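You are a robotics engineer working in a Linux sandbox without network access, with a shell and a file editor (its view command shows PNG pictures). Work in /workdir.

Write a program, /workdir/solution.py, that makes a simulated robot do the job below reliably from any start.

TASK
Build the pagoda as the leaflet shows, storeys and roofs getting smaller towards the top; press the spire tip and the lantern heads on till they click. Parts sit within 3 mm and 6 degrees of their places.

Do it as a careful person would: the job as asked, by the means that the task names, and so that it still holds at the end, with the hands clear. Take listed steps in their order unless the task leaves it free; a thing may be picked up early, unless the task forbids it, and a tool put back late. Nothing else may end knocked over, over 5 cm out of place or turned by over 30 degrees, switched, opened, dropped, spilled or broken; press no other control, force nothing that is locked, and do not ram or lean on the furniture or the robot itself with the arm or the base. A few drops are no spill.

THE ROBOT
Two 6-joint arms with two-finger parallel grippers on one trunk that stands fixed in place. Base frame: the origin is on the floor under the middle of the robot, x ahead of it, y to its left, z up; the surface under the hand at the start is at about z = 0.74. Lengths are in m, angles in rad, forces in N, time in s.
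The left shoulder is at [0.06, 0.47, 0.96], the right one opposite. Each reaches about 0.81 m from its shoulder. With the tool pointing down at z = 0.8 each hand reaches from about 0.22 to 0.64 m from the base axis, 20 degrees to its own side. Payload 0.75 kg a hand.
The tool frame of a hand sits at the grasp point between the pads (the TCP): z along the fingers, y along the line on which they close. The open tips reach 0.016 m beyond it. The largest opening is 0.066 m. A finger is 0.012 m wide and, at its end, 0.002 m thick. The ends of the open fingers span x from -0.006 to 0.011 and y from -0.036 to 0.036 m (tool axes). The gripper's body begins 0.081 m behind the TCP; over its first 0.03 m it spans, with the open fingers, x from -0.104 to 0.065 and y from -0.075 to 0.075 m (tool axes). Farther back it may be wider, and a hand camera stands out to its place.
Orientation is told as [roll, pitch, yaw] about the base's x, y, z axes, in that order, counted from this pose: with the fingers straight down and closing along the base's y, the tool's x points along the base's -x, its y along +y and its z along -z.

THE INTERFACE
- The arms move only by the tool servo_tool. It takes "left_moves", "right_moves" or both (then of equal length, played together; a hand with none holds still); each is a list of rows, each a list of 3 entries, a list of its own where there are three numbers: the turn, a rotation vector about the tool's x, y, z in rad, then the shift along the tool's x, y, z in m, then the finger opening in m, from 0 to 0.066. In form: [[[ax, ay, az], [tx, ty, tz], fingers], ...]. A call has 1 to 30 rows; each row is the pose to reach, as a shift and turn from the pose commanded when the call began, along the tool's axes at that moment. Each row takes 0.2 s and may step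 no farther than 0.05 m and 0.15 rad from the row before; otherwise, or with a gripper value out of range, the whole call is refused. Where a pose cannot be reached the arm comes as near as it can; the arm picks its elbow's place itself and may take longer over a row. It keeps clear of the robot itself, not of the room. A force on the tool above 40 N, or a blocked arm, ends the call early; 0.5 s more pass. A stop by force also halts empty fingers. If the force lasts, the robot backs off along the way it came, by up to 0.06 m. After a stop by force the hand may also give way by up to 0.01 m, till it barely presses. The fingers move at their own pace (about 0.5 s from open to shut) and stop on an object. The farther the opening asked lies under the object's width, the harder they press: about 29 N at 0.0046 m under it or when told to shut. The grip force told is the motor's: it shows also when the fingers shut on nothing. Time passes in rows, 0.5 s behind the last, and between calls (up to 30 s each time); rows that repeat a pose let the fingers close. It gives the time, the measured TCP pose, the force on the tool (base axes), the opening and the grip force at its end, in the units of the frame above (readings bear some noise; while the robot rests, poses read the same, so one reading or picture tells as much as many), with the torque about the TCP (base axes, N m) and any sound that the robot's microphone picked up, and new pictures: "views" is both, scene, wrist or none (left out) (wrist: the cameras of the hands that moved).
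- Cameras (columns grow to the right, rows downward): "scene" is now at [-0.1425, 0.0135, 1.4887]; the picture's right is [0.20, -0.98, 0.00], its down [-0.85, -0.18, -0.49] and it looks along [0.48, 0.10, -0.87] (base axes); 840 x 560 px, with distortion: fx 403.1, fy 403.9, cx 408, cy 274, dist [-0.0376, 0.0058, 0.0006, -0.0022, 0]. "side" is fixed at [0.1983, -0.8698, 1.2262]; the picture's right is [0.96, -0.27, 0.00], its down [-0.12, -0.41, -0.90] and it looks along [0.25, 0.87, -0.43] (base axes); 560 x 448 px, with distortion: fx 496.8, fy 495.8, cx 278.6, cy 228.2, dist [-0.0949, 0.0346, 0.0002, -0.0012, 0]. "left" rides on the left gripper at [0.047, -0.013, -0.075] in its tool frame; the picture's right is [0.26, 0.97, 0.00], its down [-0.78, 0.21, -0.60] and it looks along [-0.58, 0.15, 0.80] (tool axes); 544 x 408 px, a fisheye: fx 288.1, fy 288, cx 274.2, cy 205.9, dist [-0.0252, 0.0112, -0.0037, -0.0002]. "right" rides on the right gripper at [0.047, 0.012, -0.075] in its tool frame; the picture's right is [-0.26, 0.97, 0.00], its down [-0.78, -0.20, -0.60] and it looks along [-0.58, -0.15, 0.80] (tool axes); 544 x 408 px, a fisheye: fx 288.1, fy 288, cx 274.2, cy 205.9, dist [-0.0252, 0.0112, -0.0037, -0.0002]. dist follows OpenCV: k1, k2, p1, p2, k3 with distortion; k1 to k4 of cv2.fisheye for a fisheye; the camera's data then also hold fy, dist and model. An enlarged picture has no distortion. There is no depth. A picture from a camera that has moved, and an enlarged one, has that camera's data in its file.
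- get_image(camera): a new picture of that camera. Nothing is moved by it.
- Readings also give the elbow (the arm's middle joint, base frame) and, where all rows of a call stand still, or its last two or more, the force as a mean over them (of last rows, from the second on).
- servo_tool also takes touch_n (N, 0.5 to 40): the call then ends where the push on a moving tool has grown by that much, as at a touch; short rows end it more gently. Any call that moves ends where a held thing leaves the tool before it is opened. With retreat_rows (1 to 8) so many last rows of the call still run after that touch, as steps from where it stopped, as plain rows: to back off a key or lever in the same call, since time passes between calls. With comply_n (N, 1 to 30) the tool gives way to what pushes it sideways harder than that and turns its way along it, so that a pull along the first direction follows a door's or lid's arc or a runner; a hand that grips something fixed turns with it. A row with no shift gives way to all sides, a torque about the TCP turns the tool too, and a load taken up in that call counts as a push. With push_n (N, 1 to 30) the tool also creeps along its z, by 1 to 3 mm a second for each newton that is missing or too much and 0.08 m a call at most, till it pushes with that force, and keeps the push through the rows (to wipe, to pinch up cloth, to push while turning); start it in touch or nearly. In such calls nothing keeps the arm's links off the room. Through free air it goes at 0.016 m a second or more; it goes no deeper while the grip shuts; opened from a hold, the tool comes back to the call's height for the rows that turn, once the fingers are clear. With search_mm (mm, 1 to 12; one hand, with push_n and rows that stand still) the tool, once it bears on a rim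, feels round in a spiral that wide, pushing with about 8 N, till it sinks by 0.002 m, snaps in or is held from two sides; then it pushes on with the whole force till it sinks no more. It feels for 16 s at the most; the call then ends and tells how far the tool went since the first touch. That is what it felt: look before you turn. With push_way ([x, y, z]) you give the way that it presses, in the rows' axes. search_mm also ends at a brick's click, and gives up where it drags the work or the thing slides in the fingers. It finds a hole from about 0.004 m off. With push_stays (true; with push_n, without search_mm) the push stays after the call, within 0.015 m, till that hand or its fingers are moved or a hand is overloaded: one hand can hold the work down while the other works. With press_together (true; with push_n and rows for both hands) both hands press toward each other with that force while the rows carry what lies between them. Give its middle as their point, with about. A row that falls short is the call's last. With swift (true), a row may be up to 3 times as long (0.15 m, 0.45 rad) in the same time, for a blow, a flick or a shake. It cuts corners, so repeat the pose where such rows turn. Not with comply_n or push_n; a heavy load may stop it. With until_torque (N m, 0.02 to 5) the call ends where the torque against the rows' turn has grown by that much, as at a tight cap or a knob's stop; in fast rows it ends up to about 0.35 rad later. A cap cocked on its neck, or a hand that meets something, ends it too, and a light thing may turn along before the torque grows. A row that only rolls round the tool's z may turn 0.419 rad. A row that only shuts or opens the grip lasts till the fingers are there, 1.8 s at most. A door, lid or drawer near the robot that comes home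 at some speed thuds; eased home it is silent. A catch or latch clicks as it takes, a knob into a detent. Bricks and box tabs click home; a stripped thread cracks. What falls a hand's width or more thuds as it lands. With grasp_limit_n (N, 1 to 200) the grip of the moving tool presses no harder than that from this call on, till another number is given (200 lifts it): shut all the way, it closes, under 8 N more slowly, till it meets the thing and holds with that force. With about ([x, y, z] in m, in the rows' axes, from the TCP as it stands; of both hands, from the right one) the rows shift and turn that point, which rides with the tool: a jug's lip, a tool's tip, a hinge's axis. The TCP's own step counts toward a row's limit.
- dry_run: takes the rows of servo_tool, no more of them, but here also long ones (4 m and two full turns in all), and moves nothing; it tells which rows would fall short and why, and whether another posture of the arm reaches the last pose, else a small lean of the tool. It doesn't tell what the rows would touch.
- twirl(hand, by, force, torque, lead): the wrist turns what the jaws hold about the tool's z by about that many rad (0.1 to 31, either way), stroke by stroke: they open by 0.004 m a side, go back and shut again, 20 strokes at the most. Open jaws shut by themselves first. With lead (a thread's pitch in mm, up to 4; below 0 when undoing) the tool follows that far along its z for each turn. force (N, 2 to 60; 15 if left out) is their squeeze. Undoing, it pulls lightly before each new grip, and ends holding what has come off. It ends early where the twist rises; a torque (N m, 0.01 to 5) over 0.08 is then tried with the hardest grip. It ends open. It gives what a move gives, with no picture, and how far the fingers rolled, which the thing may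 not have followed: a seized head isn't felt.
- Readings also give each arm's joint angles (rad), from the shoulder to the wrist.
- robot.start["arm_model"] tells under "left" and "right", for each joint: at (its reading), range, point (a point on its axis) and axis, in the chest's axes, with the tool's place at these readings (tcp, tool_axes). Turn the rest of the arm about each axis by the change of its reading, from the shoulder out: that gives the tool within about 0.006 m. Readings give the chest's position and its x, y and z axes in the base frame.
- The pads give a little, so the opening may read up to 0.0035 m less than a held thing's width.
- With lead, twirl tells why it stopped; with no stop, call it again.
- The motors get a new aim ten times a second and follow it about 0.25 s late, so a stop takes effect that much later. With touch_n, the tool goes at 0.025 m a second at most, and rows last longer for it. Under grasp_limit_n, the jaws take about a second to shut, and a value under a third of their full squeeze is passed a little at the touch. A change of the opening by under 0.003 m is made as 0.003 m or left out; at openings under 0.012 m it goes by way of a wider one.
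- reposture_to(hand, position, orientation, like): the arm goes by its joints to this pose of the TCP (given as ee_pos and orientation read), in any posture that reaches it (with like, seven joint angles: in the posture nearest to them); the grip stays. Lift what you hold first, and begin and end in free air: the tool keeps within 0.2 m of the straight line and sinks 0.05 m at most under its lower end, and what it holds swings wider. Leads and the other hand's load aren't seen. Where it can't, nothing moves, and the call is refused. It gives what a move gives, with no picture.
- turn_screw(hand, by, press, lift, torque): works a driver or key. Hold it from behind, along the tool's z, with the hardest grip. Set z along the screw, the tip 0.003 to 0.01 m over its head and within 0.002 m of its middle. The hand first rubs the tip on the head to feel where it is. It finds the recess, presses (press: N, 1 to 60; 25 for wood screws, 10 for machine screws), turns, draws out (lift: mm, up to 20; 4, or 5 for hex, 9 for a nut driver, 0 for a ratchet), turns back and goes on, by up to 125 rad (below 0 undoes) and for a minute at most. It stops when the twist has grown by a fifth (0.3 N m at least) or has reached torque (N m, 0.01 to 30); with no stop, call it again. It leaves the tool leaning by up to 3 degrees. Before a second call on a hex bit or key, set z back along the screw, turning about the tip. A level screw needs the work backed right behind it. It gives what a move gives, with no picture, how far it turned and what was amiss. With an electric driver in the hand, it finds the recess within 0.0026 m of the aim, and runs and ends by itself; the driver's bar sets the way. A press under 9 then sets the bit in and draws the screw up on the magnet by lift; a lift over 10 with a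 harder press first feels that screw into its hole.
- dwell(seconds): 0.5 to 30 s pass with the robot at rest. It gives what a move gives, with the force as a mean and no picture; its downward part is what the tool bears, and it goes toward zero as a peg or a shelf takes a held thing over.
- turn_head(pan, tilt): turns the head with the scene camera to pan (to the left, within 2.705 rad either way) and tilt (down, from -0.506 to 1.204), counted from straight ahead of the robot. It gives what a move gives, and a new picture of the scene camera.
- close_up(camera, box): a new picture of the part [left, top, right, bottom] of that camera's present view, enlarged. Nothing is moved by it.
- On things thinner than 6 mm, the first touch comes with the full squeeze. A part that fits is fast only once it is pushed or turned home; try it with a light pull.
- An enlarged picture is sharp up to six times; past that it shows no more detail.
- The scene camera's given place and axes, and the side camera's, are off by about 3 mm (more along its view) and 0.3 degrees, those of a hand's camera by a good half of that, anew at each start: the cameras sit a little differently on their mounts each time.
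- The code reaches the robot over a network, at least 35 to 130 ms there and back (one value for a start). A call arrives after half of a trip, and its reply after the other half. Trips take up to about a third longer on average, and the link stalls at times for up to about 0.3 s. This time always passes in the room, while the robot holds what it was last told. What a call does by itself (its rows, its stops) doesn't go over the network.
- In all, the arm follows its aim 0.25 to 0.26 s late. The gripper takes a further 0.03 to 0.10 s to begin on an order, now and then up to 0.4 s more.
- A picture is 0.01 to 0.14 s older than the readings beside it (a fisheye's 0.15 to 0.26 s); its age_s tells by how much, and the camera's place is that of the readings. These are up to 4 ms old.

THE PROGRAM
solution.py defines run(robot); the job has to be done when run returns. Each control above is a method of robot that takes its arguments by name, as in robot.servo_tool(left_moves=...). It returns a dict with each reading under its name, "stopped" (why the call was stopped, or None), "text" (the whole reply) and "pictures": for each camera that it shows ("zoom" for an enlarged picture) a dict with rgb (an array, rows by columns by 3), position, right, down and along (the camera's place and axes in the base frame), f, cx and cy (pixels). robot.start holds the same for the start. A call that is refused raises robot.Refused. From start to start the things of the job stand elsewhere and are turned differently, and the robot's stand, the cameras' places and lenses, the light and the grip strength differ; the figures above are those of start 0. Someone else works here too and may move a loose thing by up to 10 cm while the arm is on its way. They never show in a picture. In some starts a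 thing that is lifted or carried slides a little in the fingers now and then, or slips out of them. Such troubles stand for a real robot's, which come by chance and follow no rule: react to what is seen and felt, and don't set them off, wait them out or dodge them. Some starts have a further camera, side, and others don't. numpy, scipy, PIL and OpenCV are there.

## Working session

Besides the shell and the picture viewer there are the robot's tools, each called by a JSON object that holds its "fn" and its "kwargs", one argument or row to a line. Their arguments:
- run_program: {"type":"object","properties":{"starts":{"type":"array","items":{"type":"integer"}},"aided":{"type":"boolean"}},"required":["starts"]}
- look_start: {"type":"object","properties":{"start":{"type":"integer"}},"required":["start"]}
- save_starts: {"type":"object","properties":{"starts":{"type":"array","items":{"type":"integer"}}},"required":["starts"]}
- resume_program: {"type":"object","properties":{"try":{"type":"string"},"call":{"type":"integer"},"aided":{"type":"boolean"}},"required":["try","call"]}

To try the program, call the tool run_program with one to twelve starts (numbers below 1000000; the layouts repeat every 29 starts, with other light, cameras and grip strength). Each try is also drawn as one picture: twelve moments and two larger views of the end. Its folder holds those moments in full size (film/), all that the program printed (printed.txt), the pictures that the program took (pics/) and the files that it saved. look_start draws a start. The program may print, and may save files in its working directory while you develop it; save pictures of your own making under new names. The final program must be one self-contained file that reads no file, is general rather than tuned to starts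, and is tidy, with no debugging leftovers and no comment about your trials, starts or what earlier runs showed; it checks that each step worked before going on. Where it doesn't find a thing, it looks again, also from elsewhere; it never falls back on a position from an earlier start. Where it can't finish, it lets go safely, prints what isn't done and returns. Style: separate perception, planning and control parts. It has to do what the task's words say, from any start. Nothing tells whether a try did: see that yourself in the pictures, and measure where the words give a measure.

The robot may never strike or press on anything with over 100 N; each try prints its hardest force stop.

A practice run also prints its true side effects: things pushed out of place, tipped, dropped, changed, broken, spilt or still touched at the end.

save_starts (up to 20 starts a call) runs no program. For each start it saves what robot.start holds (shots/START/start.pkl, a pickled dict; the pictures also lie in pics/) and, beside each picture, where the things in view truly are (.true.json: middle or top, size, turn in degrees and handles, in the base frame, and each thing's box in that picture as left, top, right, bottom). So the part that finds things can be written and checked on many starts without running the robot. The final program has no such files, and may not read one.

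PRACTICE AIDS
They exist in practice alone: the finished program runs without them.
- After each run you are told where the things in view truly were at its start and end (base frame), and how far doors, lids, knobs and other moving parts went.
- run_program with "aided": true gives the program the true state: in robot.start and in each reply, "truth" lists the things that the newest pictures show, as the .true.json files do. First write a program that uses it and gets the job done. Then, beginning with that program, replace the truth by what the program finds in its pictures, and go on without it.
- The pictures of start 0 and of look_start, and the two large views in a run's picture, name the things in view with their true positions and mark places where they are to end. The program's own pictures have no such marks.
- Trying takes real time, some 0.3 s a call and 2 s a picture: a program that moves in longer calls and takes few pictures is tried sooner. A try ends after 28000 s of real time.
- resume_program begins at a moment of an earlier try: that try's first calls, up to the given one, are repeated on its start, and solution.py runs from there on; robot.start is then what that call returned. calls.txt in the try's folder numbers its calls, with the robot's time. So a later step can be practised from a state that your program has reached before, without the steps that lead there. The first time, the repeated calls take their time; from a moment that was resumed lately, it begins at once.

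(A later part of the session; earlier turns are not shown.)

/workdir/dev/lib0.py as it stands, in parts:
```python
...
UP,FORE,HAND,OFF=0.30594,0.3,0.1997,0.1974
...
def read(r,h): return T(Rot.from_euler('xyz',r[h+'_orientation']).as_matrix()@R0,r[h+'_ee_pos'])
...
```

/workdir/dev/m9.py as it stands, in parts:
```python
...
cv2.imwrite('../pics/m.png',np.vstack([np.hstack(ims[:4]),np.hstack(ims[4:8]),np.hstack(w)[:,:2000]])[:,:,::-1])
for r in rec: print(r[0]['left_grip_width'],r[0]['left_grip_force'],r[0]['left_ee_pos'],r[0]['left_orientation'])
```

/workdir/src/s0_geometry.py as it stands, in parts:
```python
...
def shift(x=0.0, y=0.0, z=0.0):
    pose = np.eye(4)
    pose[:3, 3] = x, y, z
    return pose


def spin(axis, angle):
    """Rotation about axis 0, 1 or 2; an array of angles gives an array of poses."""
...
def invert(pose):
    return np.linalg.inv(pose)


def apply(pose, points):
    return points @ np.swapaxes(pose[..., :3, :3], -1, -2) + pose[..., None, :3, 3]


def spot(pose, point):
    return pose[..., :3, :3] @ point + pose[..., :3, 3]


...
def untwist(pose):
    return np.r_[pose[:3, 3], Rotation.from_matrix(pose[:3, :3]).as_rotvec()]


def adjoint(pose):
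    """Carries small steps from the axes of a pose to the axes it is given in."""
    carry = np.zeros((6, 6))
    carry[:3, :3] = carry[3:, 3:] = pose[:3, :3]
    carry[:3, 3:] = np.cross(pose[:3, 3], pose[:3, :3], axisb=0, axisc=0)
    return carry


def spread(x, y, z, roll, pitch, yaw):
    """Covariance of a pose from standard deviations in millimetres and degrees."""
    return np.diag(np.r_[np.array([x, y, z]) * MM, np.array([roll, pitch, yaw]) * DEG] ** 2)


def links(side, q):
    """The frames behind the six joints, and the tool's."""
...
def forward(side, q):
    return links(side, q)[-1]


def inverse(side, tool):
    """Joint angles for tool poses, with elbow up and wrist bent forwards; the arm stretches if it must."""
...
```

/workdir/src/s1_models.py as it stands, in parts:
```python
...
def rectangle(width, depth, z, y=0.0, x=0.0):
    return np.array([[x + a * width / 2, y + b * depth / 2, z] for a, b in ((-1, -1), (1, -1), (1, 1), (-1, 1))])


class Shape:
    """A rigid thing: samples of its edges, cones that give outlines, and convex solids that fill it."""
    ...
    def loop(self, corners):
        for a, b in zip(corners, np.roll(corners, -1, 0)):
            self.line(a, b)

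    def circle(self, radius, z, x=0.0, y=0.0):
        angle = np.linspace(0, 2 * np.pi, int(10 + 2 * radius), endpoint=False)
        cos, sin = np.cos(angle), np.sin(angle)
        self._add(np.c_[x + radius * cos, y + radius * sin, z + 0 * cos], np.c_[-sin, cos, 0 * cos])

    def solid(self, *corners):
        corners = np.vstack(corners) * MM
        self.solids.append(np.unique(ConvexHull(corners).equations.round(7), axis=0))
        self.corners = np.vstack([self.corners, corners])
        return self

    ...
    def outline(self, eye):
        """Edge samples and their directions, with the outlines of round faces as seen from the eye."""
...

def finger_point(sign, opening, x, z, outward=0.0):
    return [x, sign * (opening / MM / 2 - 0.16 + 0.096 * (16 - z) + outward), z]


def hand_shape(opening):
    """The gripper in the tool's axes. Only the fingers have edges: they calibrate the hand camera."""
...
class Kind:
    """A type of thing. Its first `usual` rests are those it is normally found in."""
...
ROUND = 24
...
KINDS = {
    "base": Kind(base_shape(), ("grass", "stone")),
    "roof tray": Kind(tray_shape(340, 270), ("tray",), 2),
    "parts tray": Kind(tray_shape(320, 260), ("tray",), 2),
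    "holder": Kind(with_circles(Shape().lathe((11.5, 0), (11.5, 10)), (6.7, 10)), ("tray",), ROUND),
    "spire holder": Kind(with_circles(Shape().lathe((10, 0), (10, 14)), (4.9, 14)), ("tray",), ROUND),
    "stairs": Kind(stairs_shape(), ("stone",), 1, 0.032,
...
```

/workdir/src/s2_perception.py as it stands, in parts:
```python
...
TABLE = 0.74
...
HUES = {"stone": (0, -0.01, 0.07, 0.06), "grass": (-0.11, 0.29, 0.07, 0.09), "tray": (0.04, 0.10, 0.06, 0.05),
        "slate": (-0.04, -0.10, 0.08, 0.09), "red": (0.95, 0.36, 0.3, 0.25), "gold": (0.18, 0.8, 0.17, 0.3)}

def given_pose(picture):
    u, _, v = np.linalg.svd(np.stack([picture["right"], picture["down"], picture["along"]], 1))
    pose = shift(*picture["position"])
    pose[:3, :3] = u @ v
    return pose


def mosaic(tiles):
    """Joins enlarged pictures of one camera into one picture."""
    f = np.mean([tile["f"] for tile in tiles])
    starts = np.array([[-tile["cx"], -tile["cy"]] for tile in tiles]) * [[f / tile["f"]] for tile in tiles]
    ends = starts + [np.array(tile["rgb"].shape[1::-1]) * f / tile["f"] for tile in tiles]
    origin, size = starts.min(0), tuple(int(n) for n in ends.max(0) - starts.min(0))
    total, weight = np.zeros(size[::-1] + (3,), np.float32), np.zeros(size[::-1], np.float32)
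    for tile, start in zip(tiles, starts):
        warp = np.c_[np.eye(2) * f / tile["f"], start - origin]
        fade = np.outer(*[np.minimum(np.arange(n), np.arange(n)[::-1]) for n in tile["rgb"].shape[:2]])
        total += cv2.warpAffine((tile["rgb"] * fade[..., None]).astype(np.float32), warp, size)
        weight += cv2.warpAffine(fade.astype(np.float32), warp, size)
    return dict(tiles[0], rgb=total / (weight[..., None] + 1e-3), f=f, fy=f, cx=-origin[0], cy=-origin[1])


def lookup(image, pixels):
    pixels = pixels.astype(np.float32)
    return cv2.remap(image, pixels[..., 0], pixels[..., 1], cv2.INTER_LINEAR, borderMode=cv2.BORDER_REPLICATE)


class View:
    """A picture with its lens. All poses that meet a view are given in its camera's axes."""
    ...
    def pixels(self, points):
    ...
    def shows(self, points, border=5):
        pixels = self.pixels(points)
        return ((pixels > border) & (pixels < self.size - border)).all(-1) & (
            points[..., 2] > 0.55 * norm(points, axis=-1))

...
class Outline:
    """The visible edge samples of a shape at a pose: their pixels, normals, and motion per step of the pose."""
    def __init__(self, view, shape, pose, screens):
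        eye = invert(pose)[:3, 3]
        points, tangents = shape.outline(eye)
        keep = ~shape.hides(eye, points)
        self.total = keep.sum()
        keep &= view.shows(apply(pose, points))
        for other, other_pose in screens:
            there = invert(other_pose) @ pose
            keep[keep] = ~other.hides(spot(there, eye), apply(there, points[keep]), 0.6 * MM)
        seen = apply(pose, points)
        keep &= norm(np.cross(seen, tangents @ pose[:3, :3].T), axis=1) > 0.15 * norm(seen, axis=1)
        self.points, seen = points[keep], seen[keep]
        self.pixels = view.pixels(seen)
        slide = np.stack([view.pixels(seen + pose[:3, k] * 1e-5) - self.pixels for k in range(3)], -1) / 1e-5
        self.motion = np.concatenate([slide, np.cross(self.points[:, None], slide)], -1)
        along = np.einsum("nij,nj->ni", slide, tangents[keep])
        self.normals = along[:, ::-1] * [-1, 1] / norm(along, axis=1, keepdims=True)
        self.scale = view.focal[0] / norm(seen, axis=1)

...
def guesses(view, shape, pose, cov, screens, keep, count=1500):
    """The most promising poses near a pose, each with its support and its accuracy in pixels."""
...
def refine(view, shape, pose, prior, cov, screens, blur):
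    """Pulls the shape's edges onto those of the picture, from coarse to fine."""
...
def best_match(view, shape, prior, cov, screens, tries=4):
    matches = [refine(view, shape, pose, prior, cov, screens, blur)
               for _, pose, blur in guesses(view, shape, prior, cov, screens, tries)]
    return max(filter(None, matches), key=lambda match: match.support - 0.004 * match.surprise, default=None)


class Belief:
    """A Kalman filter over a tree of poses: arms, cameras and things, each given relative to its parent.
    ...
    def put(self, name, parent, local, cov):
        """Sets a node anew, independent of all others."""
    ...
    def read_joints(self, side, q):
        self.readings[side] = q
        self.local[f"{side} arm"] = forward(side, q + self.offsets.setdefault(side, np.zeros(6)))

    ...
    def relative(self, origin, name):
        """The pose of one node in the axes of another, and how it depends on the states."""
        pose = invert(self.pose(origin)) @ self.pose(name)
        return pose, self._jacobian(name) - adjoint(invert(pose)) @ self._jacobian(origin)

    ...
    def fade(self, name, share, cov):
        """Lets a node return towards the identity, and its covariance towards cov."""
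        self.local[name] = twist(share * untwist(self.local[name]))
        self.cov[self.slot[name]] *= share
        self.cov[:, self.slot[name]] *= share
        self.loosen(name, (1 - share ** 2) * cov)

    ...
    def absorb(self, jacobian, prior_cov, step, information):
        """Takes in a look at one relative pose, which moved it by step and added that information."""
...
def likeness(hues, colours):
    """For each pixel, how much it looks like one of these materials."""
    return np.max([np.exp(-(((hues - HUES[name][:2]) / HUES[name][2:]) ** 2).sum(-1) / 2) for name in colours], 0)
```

View /workdir/pics/m.png

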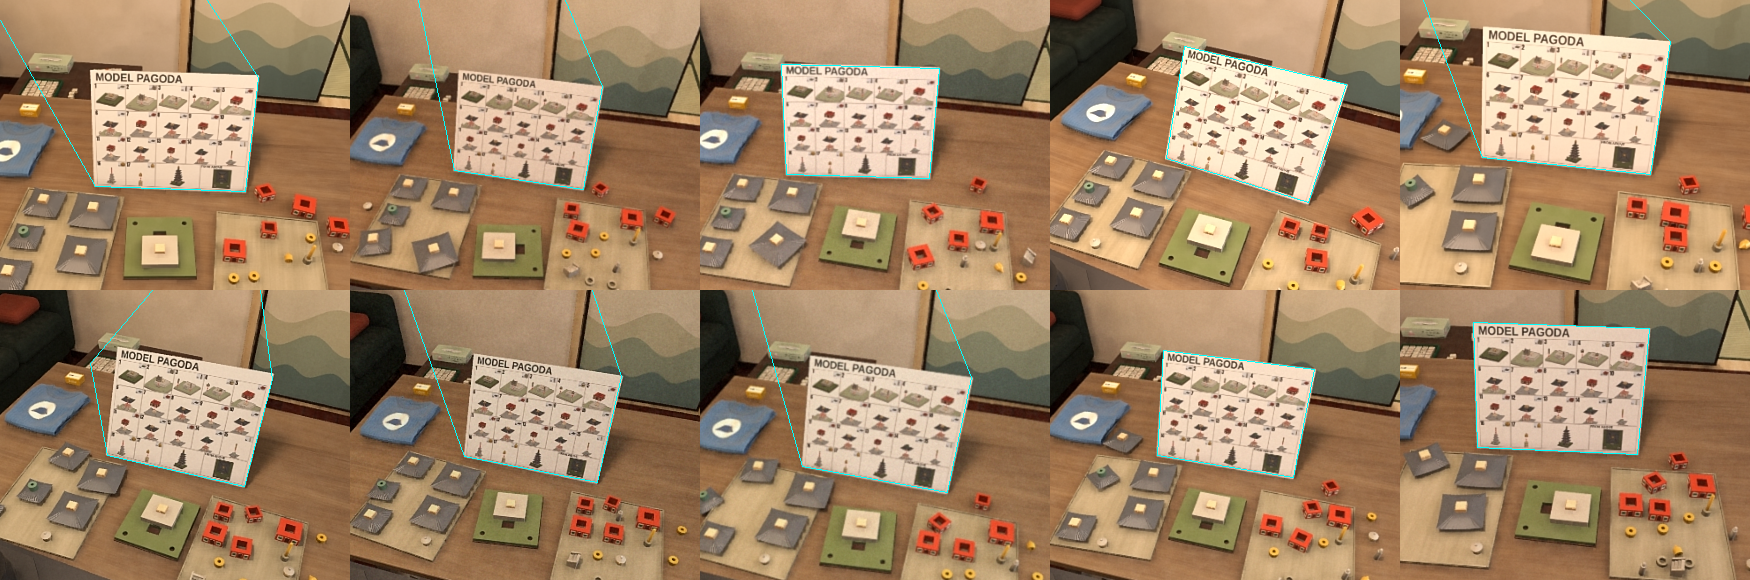

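```bash
cd /workdir/src && python - <<'E'
s=open('s1_models.py').read()
s=s.replace('''def finger_point(''','''def leaflet_shape():
    shape = Shape()
    face = np.array([[x, y, z] for x, z, side in ((-74, 3, 1), (74, 260, -1)) for y in (-210 * side, 210 * side)])
    shape.loop(face)
    return shape.solid(face, face * [1, 1, 0])


def finger_point(''')
s=s.replace('''    "roof tray"''','''    "leaflet": Kind(leaflet_shape(), ("paper",)),
    "roof tray"''')
open('s1_models.py','w').write(s)
s=open('s2_perception.py').read()
s=s.replace('''"gold": (0.18, 0.8, 0.17, 0.3)}''','''"gold": (0.18, 0.8, 0.17, 0.3),
        "paper": (0, -0.05, 0.08, 0.08)}''')
open('s2_perception.py','w').write(s)
E
cat > s3_world.py <<'E'
FIXTURES = ("leaflet", "roof tray", "parts tray", "holder 1", "holder 2", "spire holder")
# Things are searched for in this order, each group among what the groups before it leave unexplained.
SEARCH_ORDER = (("base",), ("leaflet",), ("roof tray", "parts tray"), tuple(f"roof {n}" for n in range(1, 6)),
                tuple(f"storey {n}" for n in range(1, 6)), ("spire", "ring 1", "ring 2", "ring 3", "tip"),
                ("stairs", "head 1", "head 2", "post 1", "post 2", "holder 1", "holder 2", "spire holder"))
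WORK_AREA = np.array([[0.16, -0.65], [0.86, 0.95]])
JOINT_ERROR = np.diag((np.array([0.7, 0.7, 0.9, 1.5, 2.0, 4.5]) * DEG) ** 2)
TOOL_ERROR = spread(1.2, 1.2, 1.2, 0.3, 0.3, 0.3)
FOREARM_SHAPE = Shape().solid(rectangle(90, 90, -30), rectangle(90, 90, 330))


def kind_of(name):
    return KINDS.get(name) or KINDS[name.rsplit(" ", 1)[0]]


class World:
    """What is known of the arms, the cameras and the things on the table, and how pictures change it."""

    def __init__(self, cameras):
        self.belief = Belief()
        self.things = set()
        self.opening, self.hands, self.last_seen_from = {}, {}, {}
        self.belief.put("scene", None, np.eye(4), spread(3, 3, 4, 0.3, 0.3, 0.3))
        for side, (tool, camera) in cameras.items():
            self.belief.put(f"{side} arm", None, tool, JOINT_ERROR)
            self.belief.put(f"{side} hand", f"{side} arm", np.eye(4), TOOL_ERROR)
            self.belief.put(side, f"{side} hand", invert(tool) @ camera, spread(1.2, 1.2, 2, 0.15, 0.15, 0.15))
            self.last_seen_from[side] = tool
        self.pose = self.belief.pose

    def read_arm(self, side, q, opening):
        self.belief.read_joints(side, q)
        if abs(opening - self.opening.get(side, -1)) > 0.2 * MM:
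            self.opening[side], self.hands[side] = opening, hand_shape(opening)

    def joints(self, side):
        return inverse(side, self.pose(f"{side} hand"))

    def age_arms(self):
        """What is known of a hand's error holds only near the posture it was learnt in."""
        for side in SIDES:
            tool = forward(side, self.belief.readings[side])
            way = untwist(invert(self.last_seen_from[side]) @ tool)
            distance = norm(way[:3]) + 0.1 * norm(way[3:])
            if distance > 0.3 * MM:
                self.belief.fade(f"{side} hand", np.exp(-(distance / 0.25) ** 2 / 2 - 0.003), TOOL_ERROR)
                self.last_seen_from[side] = tool

    def held(self, side):
        return next((name for name in self.things if self.belief.parent[name] == f"{side} hand"), None)

    def loose(self):
        return [name for name in sorted(self.things) if self.belief.parent[name] is None]

    def floor(self, places):
        """Height of the table, a tray or the base at places (x, y)."""
        points = np.c_[places, np.zeros(len(places))]
        height = np.full(len(places), TABLE)
        for name, half, y, z in (("roof tray", (170, 135), 0, 6), ("parts tray", (160, 130), 0, 6),
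                                 ("base", (83, 88), 0, 14), ("base", (42, 42), 25, 30)):
            if name in self.things:
                local = apply(invert(self.pose(name)), points + TABLE * UP)[:, :2] / MM - [0, y]
                height[(abs(local) < half).all(1)] = TABLE + z * MM
        return height

    def screens(self, view, point, radius, skip=()):
        """The shapes that may hide a ball given in the camera's axes, with their poses and margins."""
        to_camera = invert(self.pose(view.camera))
        found = [(kind_of(name).shape, to_camera @ self.pose(name), -0.8 * MM)
                 for name in sorted(self.things) if name not in skip]
        for side in SIDES:
            own = side == view.camera
            found.append((self.hands[side], to_camera @ self.pose(f"{side} hand"), (0.5 if own else 2.5) * MM))
            found += [] if own else [(FOREARM_SHAPE, to_camera @ frame, 0.0)
                                     for frame in links(side, self.joints(side))[1:3]]
        near = []
        for shape, pose, grow in found:
            centre = spot(pose, shape.centre)
            along = np.clip(centre @ point / (point @ point), 0, 1)
            if norm(centre - along * point) < shape.radius + radius:
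                near.append((shape, pose, grow))
        return near

    def calibrate(self, view):
        """Finds where a hand's camera sits, from the open fingers in its picture."""
        side = view.camera
        pose, jacobian = self.belief.relative(side, f"{side} hand")
        cov = jacobian @ self.belief.cov @ jacobian.T + spread(0.15, 0.15, 0.15, 0.03, 0.03, 0.03)
        match = best_match(view, self.hands[side], pose, cov, [])
        if match and match.support > 0.25:
            self.belief.absorb(jacobian, cov, untwist(invert(pose) @ match.pose), match.information)

    def match(self, view, name, doubt=0.0):
        """Looks for a thing near where it is believed to be; doubt widens the search."""
        shape = kind_of(name).shape
        pose, jacobian = self.belief.relative(view.camera, name)
        cov = jacobian @ self.belief.cov @ jacobian.T + spread(0.12, 0.12, 0.12, 0.1, 0.1, 0.1) + doubt
        screens = self.screens(view, spot(pose, shape.centre), shape.radius, [name])
        return best_match(view, shape, pose, cov, screens), pose, jacobian, cov

    def observe(self, view, name, least=0.33):
        """Updates the belief from one thing in a picture. Returns the match, or None if it isn't convincing."""
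        self.age_arms()
        match, pose, jacobian, cov = self.match(view, name)
        if match is None or match.support < least or match.surprise > 40:
            return None
        self.belief.absorb(jacobian, cov, untwist(invert(pose) @ match.pose), match.information)
        return match

    def set_down(self, name, footing, rest, slack=0.3):
        """Enters a thing that rests on the floor at footing, known only roughly along the floor."""
        carry, tipping = adjoint(invert(rest)), name.startswith("roof ") and name != "roof tray"
        cov = spread(8, 8, slack + 1.5 * tipping, *[0.2 + 2.5 * tipping] * 2, 5)
        self.belief.put(name, None, footing @ rest, carry @ cov @ carry.T)
        self.things.add(name)

    def white_balance(self, view, hues):
        """The hue of the base's platform in this picture; at first, a guess from the table top."""
        if "base" in self.things:
            ring = [[r * np.cos(a), 0.025 + r * np.sin(a), 0.03] for r in (0.03, 0.038) for a in np.arange(40)]
            points = apply(self.belief.relative(view.camera, "base")[0], np.array(ring))
            return np.median(lookup(hues, view.pixels(points)[None])[0], 0)
        return np.percentile(hues.reshape(-1, 2), 45, axis=0) - 0.12

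    def seeds(self, view, kind, like, count):
        """Places on the floor where the picture has a patch of the kind's colour that nothing known explains."""
        radius = kind.shape.radius
        step = np.clip(radius / 5, 0.003, 0.02)
        places = np.stack(np.meshgrid(*[np.arange(a, b, step) for a, b in WORK_AREA.T]), -1)
        points = np.c_[places.reshape(-1, 2), self.floor(places.reshape(-1, 2)) + kind.rests[0][2, 3]]
        points[:, 2] += spot(kind.rests[0], kind.shape.centre)[2] - kind.rests[0][2, 3]
        seen = apply(invert(self.pose(view.camera)), points)
        shown = view.shows(seen)
        if not shown.any():
            return []
        width = 0.3 * radius * view.focal[0] / np.median(norm(seen[shown], axis=1))
        shrink = max(1.0, width / 4)
        small = cv2.resize(like, None, fx=1 / shrink, fy=1 / shrink, interpolation=cv2.INTER_AREA)
        patches = cv2.GaussianBlur(small, (0, 0), width / shrink)
        score = lookup(patches, view.pixels(seen).reshape(places.shape) / shrink).ravel() * shown
        order = np.flatnonzero(score > 0.12)
        found = []
        while len(order) and len(found) < count:
            found.append(points[order[score[order].argmax()], :2])
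            order = order[norm(points[order, :2] - found[-1], axis=1) > 0.75 * radius]
        return found

    def candidates(self, view, kind, like, rests, count):
        """Fits of a kind at its seeds, as (score, footing, rest)."""
        shape, to_camera, found = kind.shape, invert(self.pose(view.camera)), []
        core = shape.centre + 0.7 * (shape.outline(np.array([1.0, 0, 0]))[0] - shape.centre)
        for place in self.seeds(view, kind, like, count):
            footing = shift(*place, self.floor(place[None])[0] if shape.radius < 0.1 else TABLE)
            screens = self.screens(view, spot(to_camera @ footing, shape.centre), 1.5 * shape.radius)
            tries = []
            for rest in rests:
                folds = kind.folds if abs(rest[2, 2]) > 0.99 else 1
                carry, size = adjoint(invert(rest)), shape.radius / MM
                cov = carry @ spread(0.22 * size, 0.22 * size, 0.5, 0.3, 0.3, 6) @ carry.T
                for yaw in spin(2, np.arange(ROUND // folds) * 2 * np.pi / ROUND):
                    tries += [(score, pose, blur, rest, cov) for score, pose, blur in
                              guesses(view, shape, to_camera @ footing @ yaw @ rest, cov, screens, 2, 900)]
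            for _, pose, blur, rest, cov in sorted(tries, key=lambda entry: -entry[0])[:5]:
                match = refine(view, shape, pose, pose, cov, screens, blur)
                if match and match.visible > 0.4:
                    colour = lookup(like, view.pixels(apply(match.pose, core))[None]).mean()
                    score = match.support * min(1.0, 0.3 + 2 * colour) * min(1.0, 0.4 + match.visible)
                    found.append((score, invert(to_camera) @ match.pose @ invert(rest), rest))
        return found

    def cover(self, view, names):
        """The pixels that these things fill."""
        mask = np.zeros(view.size[::-1], np.uint8)
        for name in names:
            points = apply(self.belief.relative(view.camera, name)[0], kind_of(name).shape.corners)
            if view.shows(points, -view.size.max()).all():
                cv2.fillConvexPoly(mask, cv2.convexHull(view.pixels(points).astype(np.int32)), 1)
        return mask

    def overlaps(self, kind, pose):
        """Whether a thing at this pose would stand inside another."""
        core = apply(pose, kind.shape.centre + 0.7 * (kind.shape.corners - kind.shape.centre))
        core = np.vstack([core, core.mean(0)])
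        for name in self.things:
            other = kind_of(name)
            if {other, kind} == {KINDS["spire"], KINDS["spire holder"]}:
                continue
            if name.endswith("tray") and kind.shape.radius > 0.1:
                if norm((self.pose(name) - pose)[:2, 3]) < 0.2:
                    return True
            elif other.shape.distance(apply(invert(self.pose(name)), core)).min() < -1.5 * MM:
                return True
        return False

    def detect(self, view, wanted, anyhow=False):
        """Searches a picture for the wanted things, in their usual rests or in any."""
        hues = view.hues()
        for group in SEARCH_ORDER:
            missing = [name for name in group if name in wanted and name not in self.things]
            if not missing:
                continue
            balanced = hues - self.white_balance(view, hues).astype(np.float32)
            free = 1 - self.cover(view, [name for name in self.things if not name.endswith("tray")
                                         and (name != "base" or not anyhow) and name != "spire"])
            found = []
            for kind in dict.fromkeys(map(kind_of, missing)):
                like = likeness(balanced, kind.colours).astype(np.float32) * free
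                rests = kind.rests if anyhow else kind.rests[:kind.usual]
                count = 3 if kind.shape.radius > 0.1 else 12
                found += [(*entry, kind) for entry in self.candidates(view, kind, like, rests, count)]
            for score, footing, rest, kind in sorted(found, key=lambda entry: -entry[0]):
                name = next((name for name in missing if kind_of(name) is kind and name not in self.things), None)
                if name and score > 0.25 and not self.overlaps(kind, footing @ rest):
                    height = self.floor(footing[None, :2, 3])[0] if kind.shape.radius < 0.1 else TABLE
                    yaw = np.arctan2(footing[1, 0], footing[0, 0])
                    self.set_down(name, shift(*footing[:2, 3], height) @ spin(2, yaw), rest)
                    self.observe(view, name, 0.2)
                    self.scores[name] = score


E
python - <<'E'
s=open('/workdir/src/s2_perception.py').read()
s=s.replace("for other, other_pose in screens:","for other, other_pose, grow in screens:").replace("apply(there, points[keep]), 0.6 * MM)","apply(there, points[keep]), grow)")
open('/workdir/src/s2_perception.py','w').write(s)
E
cat > ../dev/common.py <<'E'
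import pickle,sys,time,glob,os
for f in sorted(glob.glob('/workdir/src/s[0-9]_*.py')): exec(compile(open(f).read(),f,'exec'))
np.set_printoptions(precision=3,suppress=True,linewidth=180)
def readpose(r,h):
    M=shift(*r[h+'_ee_pos']); M[:3,:3]=Rotation.from_euler('xyz',r[h+'_orientation']).as_matrix(); return M@TOOL_DOWN
def parked_world(s):
    st=pickle.load(open(f'/workdir/shots/{s%29}/start.pkl','rb'))
    w=World({h:(readpose(st,h),given_pose(st['pictures'][h])) for h in SIDES}); w.scores={}
    for h,sg in (('left',1),('right',-1)):
        w.read_arm(h,inverse(h,shift(.1,.78*sg,1.1)@spin(2,1.45*sg)@TOOL_DOWN),.066)
    return w
def overlay(w,view,names=None,scale=1,label=True,gamma=1):
    im=cv2.resize((255*(view.rgb.clip(0,255)/255)**gamma).astype(np.uint8),None,fx=scale,fy=scale,interpolation=cv2.INTER_CUBIC)
    for n in (names or sorted(w.things)):
        sh=kind_of(n).shape; M=w.belief.relative(view.camera,n)[0]
        o=Outline(view,sh,M,w.screens(view,spot(M,sh.centre),sh.radius,[n]))
        for p in (o.pixels+.5)*scale-.5: cv2.circle(im,tuple(int(x*16) for x in p),14,(0,255,255),-1,cv2.LINE_AA,4)
        if label and len(o): cv2.putText(im,n,tuple(int(x*scale) for x in o.pixels.min(0)),0,.5,(255,255,255),1,cv2.LINE_AA)
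    return im
E
cat > ../dev/t1.py <<'E'
from common import *
ALL=sum(SEARCH_ORDER,())
for s in map(int,sys.argv[1:]):
    d=pickle.load(open(f'../runs/010_start{s}/survey.pkl','rb')); w=parked_world(s); t0=time.time()
    w.belief.local['scene']=given_pose(d['scene'])
    v=View('scene',mosaic(d['tiles'])); 
    w.detect(v,['base']); w.detect(View('scene',d['scene']),['leaflet']); w.detect(v,ALL)
    print(s,round(time.time()-t0,1),'missing',[n for n in ALL if n not in w.things],{k:round(float(x),2) for k,x in w.scores.items()})
    cv2.imwrite(f'../pics/d{s}.png',overlay(w,v)[:900,200:2200,::-1])
    pickle.dump((w.belief.__dict__,w.things),open(f'w{s}.pkl','wb'))
E
cd ../dev && python t1.py 28
```

```text
28 14.8 missing ['roof 5', 'head 1', 'head 2', 'post 1', 'post 2', 'holder 1', 'holder 2', 'spire holder'] {'base': 0.9, 'leaflet': 0.98, 'parts tray': 0.88, 'roof tray': 0.66, 'roof 2': 0.41, 'roof 1': 0.39, 'roof 3': 0.31, 'roof 4': 0.3, 'storey 2': 0.94, 'storey 3': 0.92, 'storey 1': 0.88, 'storey 5': 0.39, 'storey 4': 0.26, 'ring 1': 0.88, 'ring 2': 0.88, 'ring 3': 0.87, 'tip': 0.75, 'spire': 0.34, 'stairs': 0.29}
```

View /workdir/pics/d28.png

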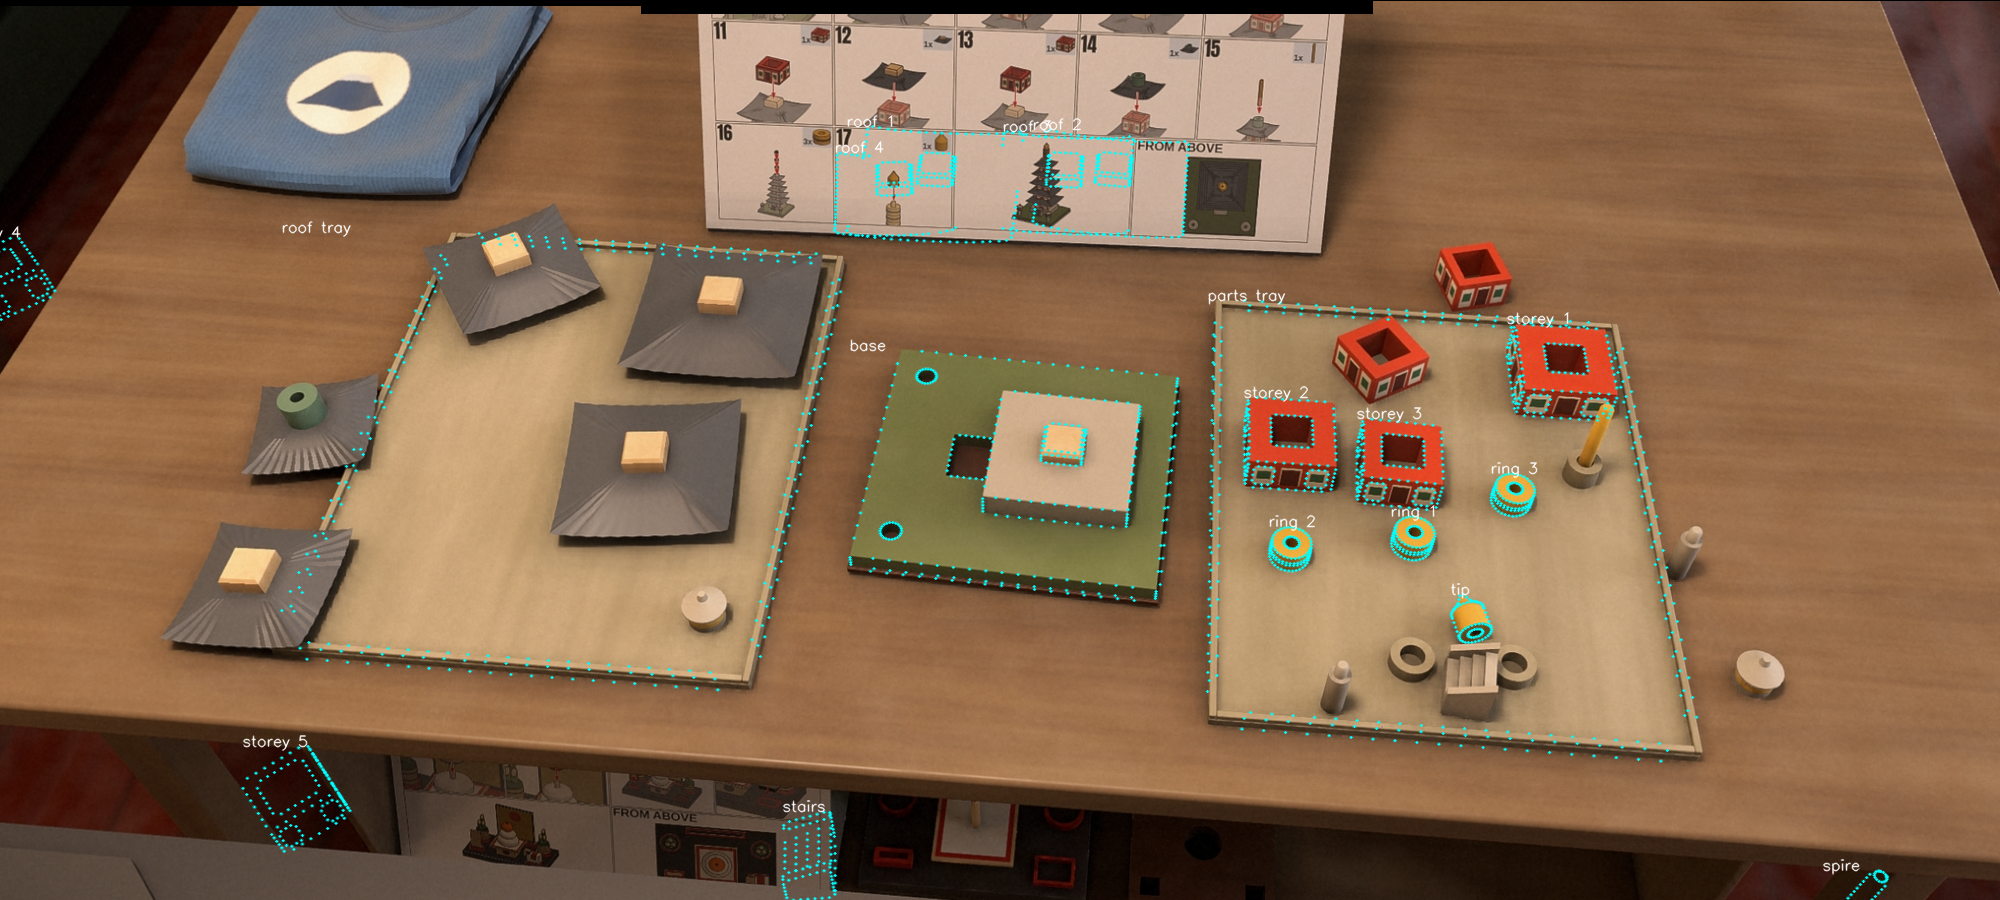

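```bash
cd /workdir; ls; wc -l src/* dev/*.py
```

```text
dev
pics
runs
shots
solution.py
src
start0
  117 src/s0_geometry.py
  276 src/s1_models.py
  278 src/s2_perception.py
  220 src/s3_world.py
   18 dev/a1.py
   20 dev/a10.py
   20 dev/a11.py
   28 dev/a2.py
   19 dev/a3.py
   30 dev/a4.py
   21 dev/a5.py
   18 dev/a6.py
   12 dev/a7.py
   31 dev/a8.py
   40 dev/a9.py
   19 dev/common.py
   12 dev/e1.py
   27 dev/e2.py
   37 dev/e3.py
   23 dev/e4.py
   30 dev/e5.py
   33 dev/e6.py
   76 dev/lib0.py
   21 dev/m10.py
   15 dev/m11.py
    9 dev/m12.py
    7 dev/m7.py
   10 dev/m8.py
    7 dev/m9.py
   98 dev/shapes.py
   10 dev/t1.py
  184 dev/vis.py
 1766 total
```

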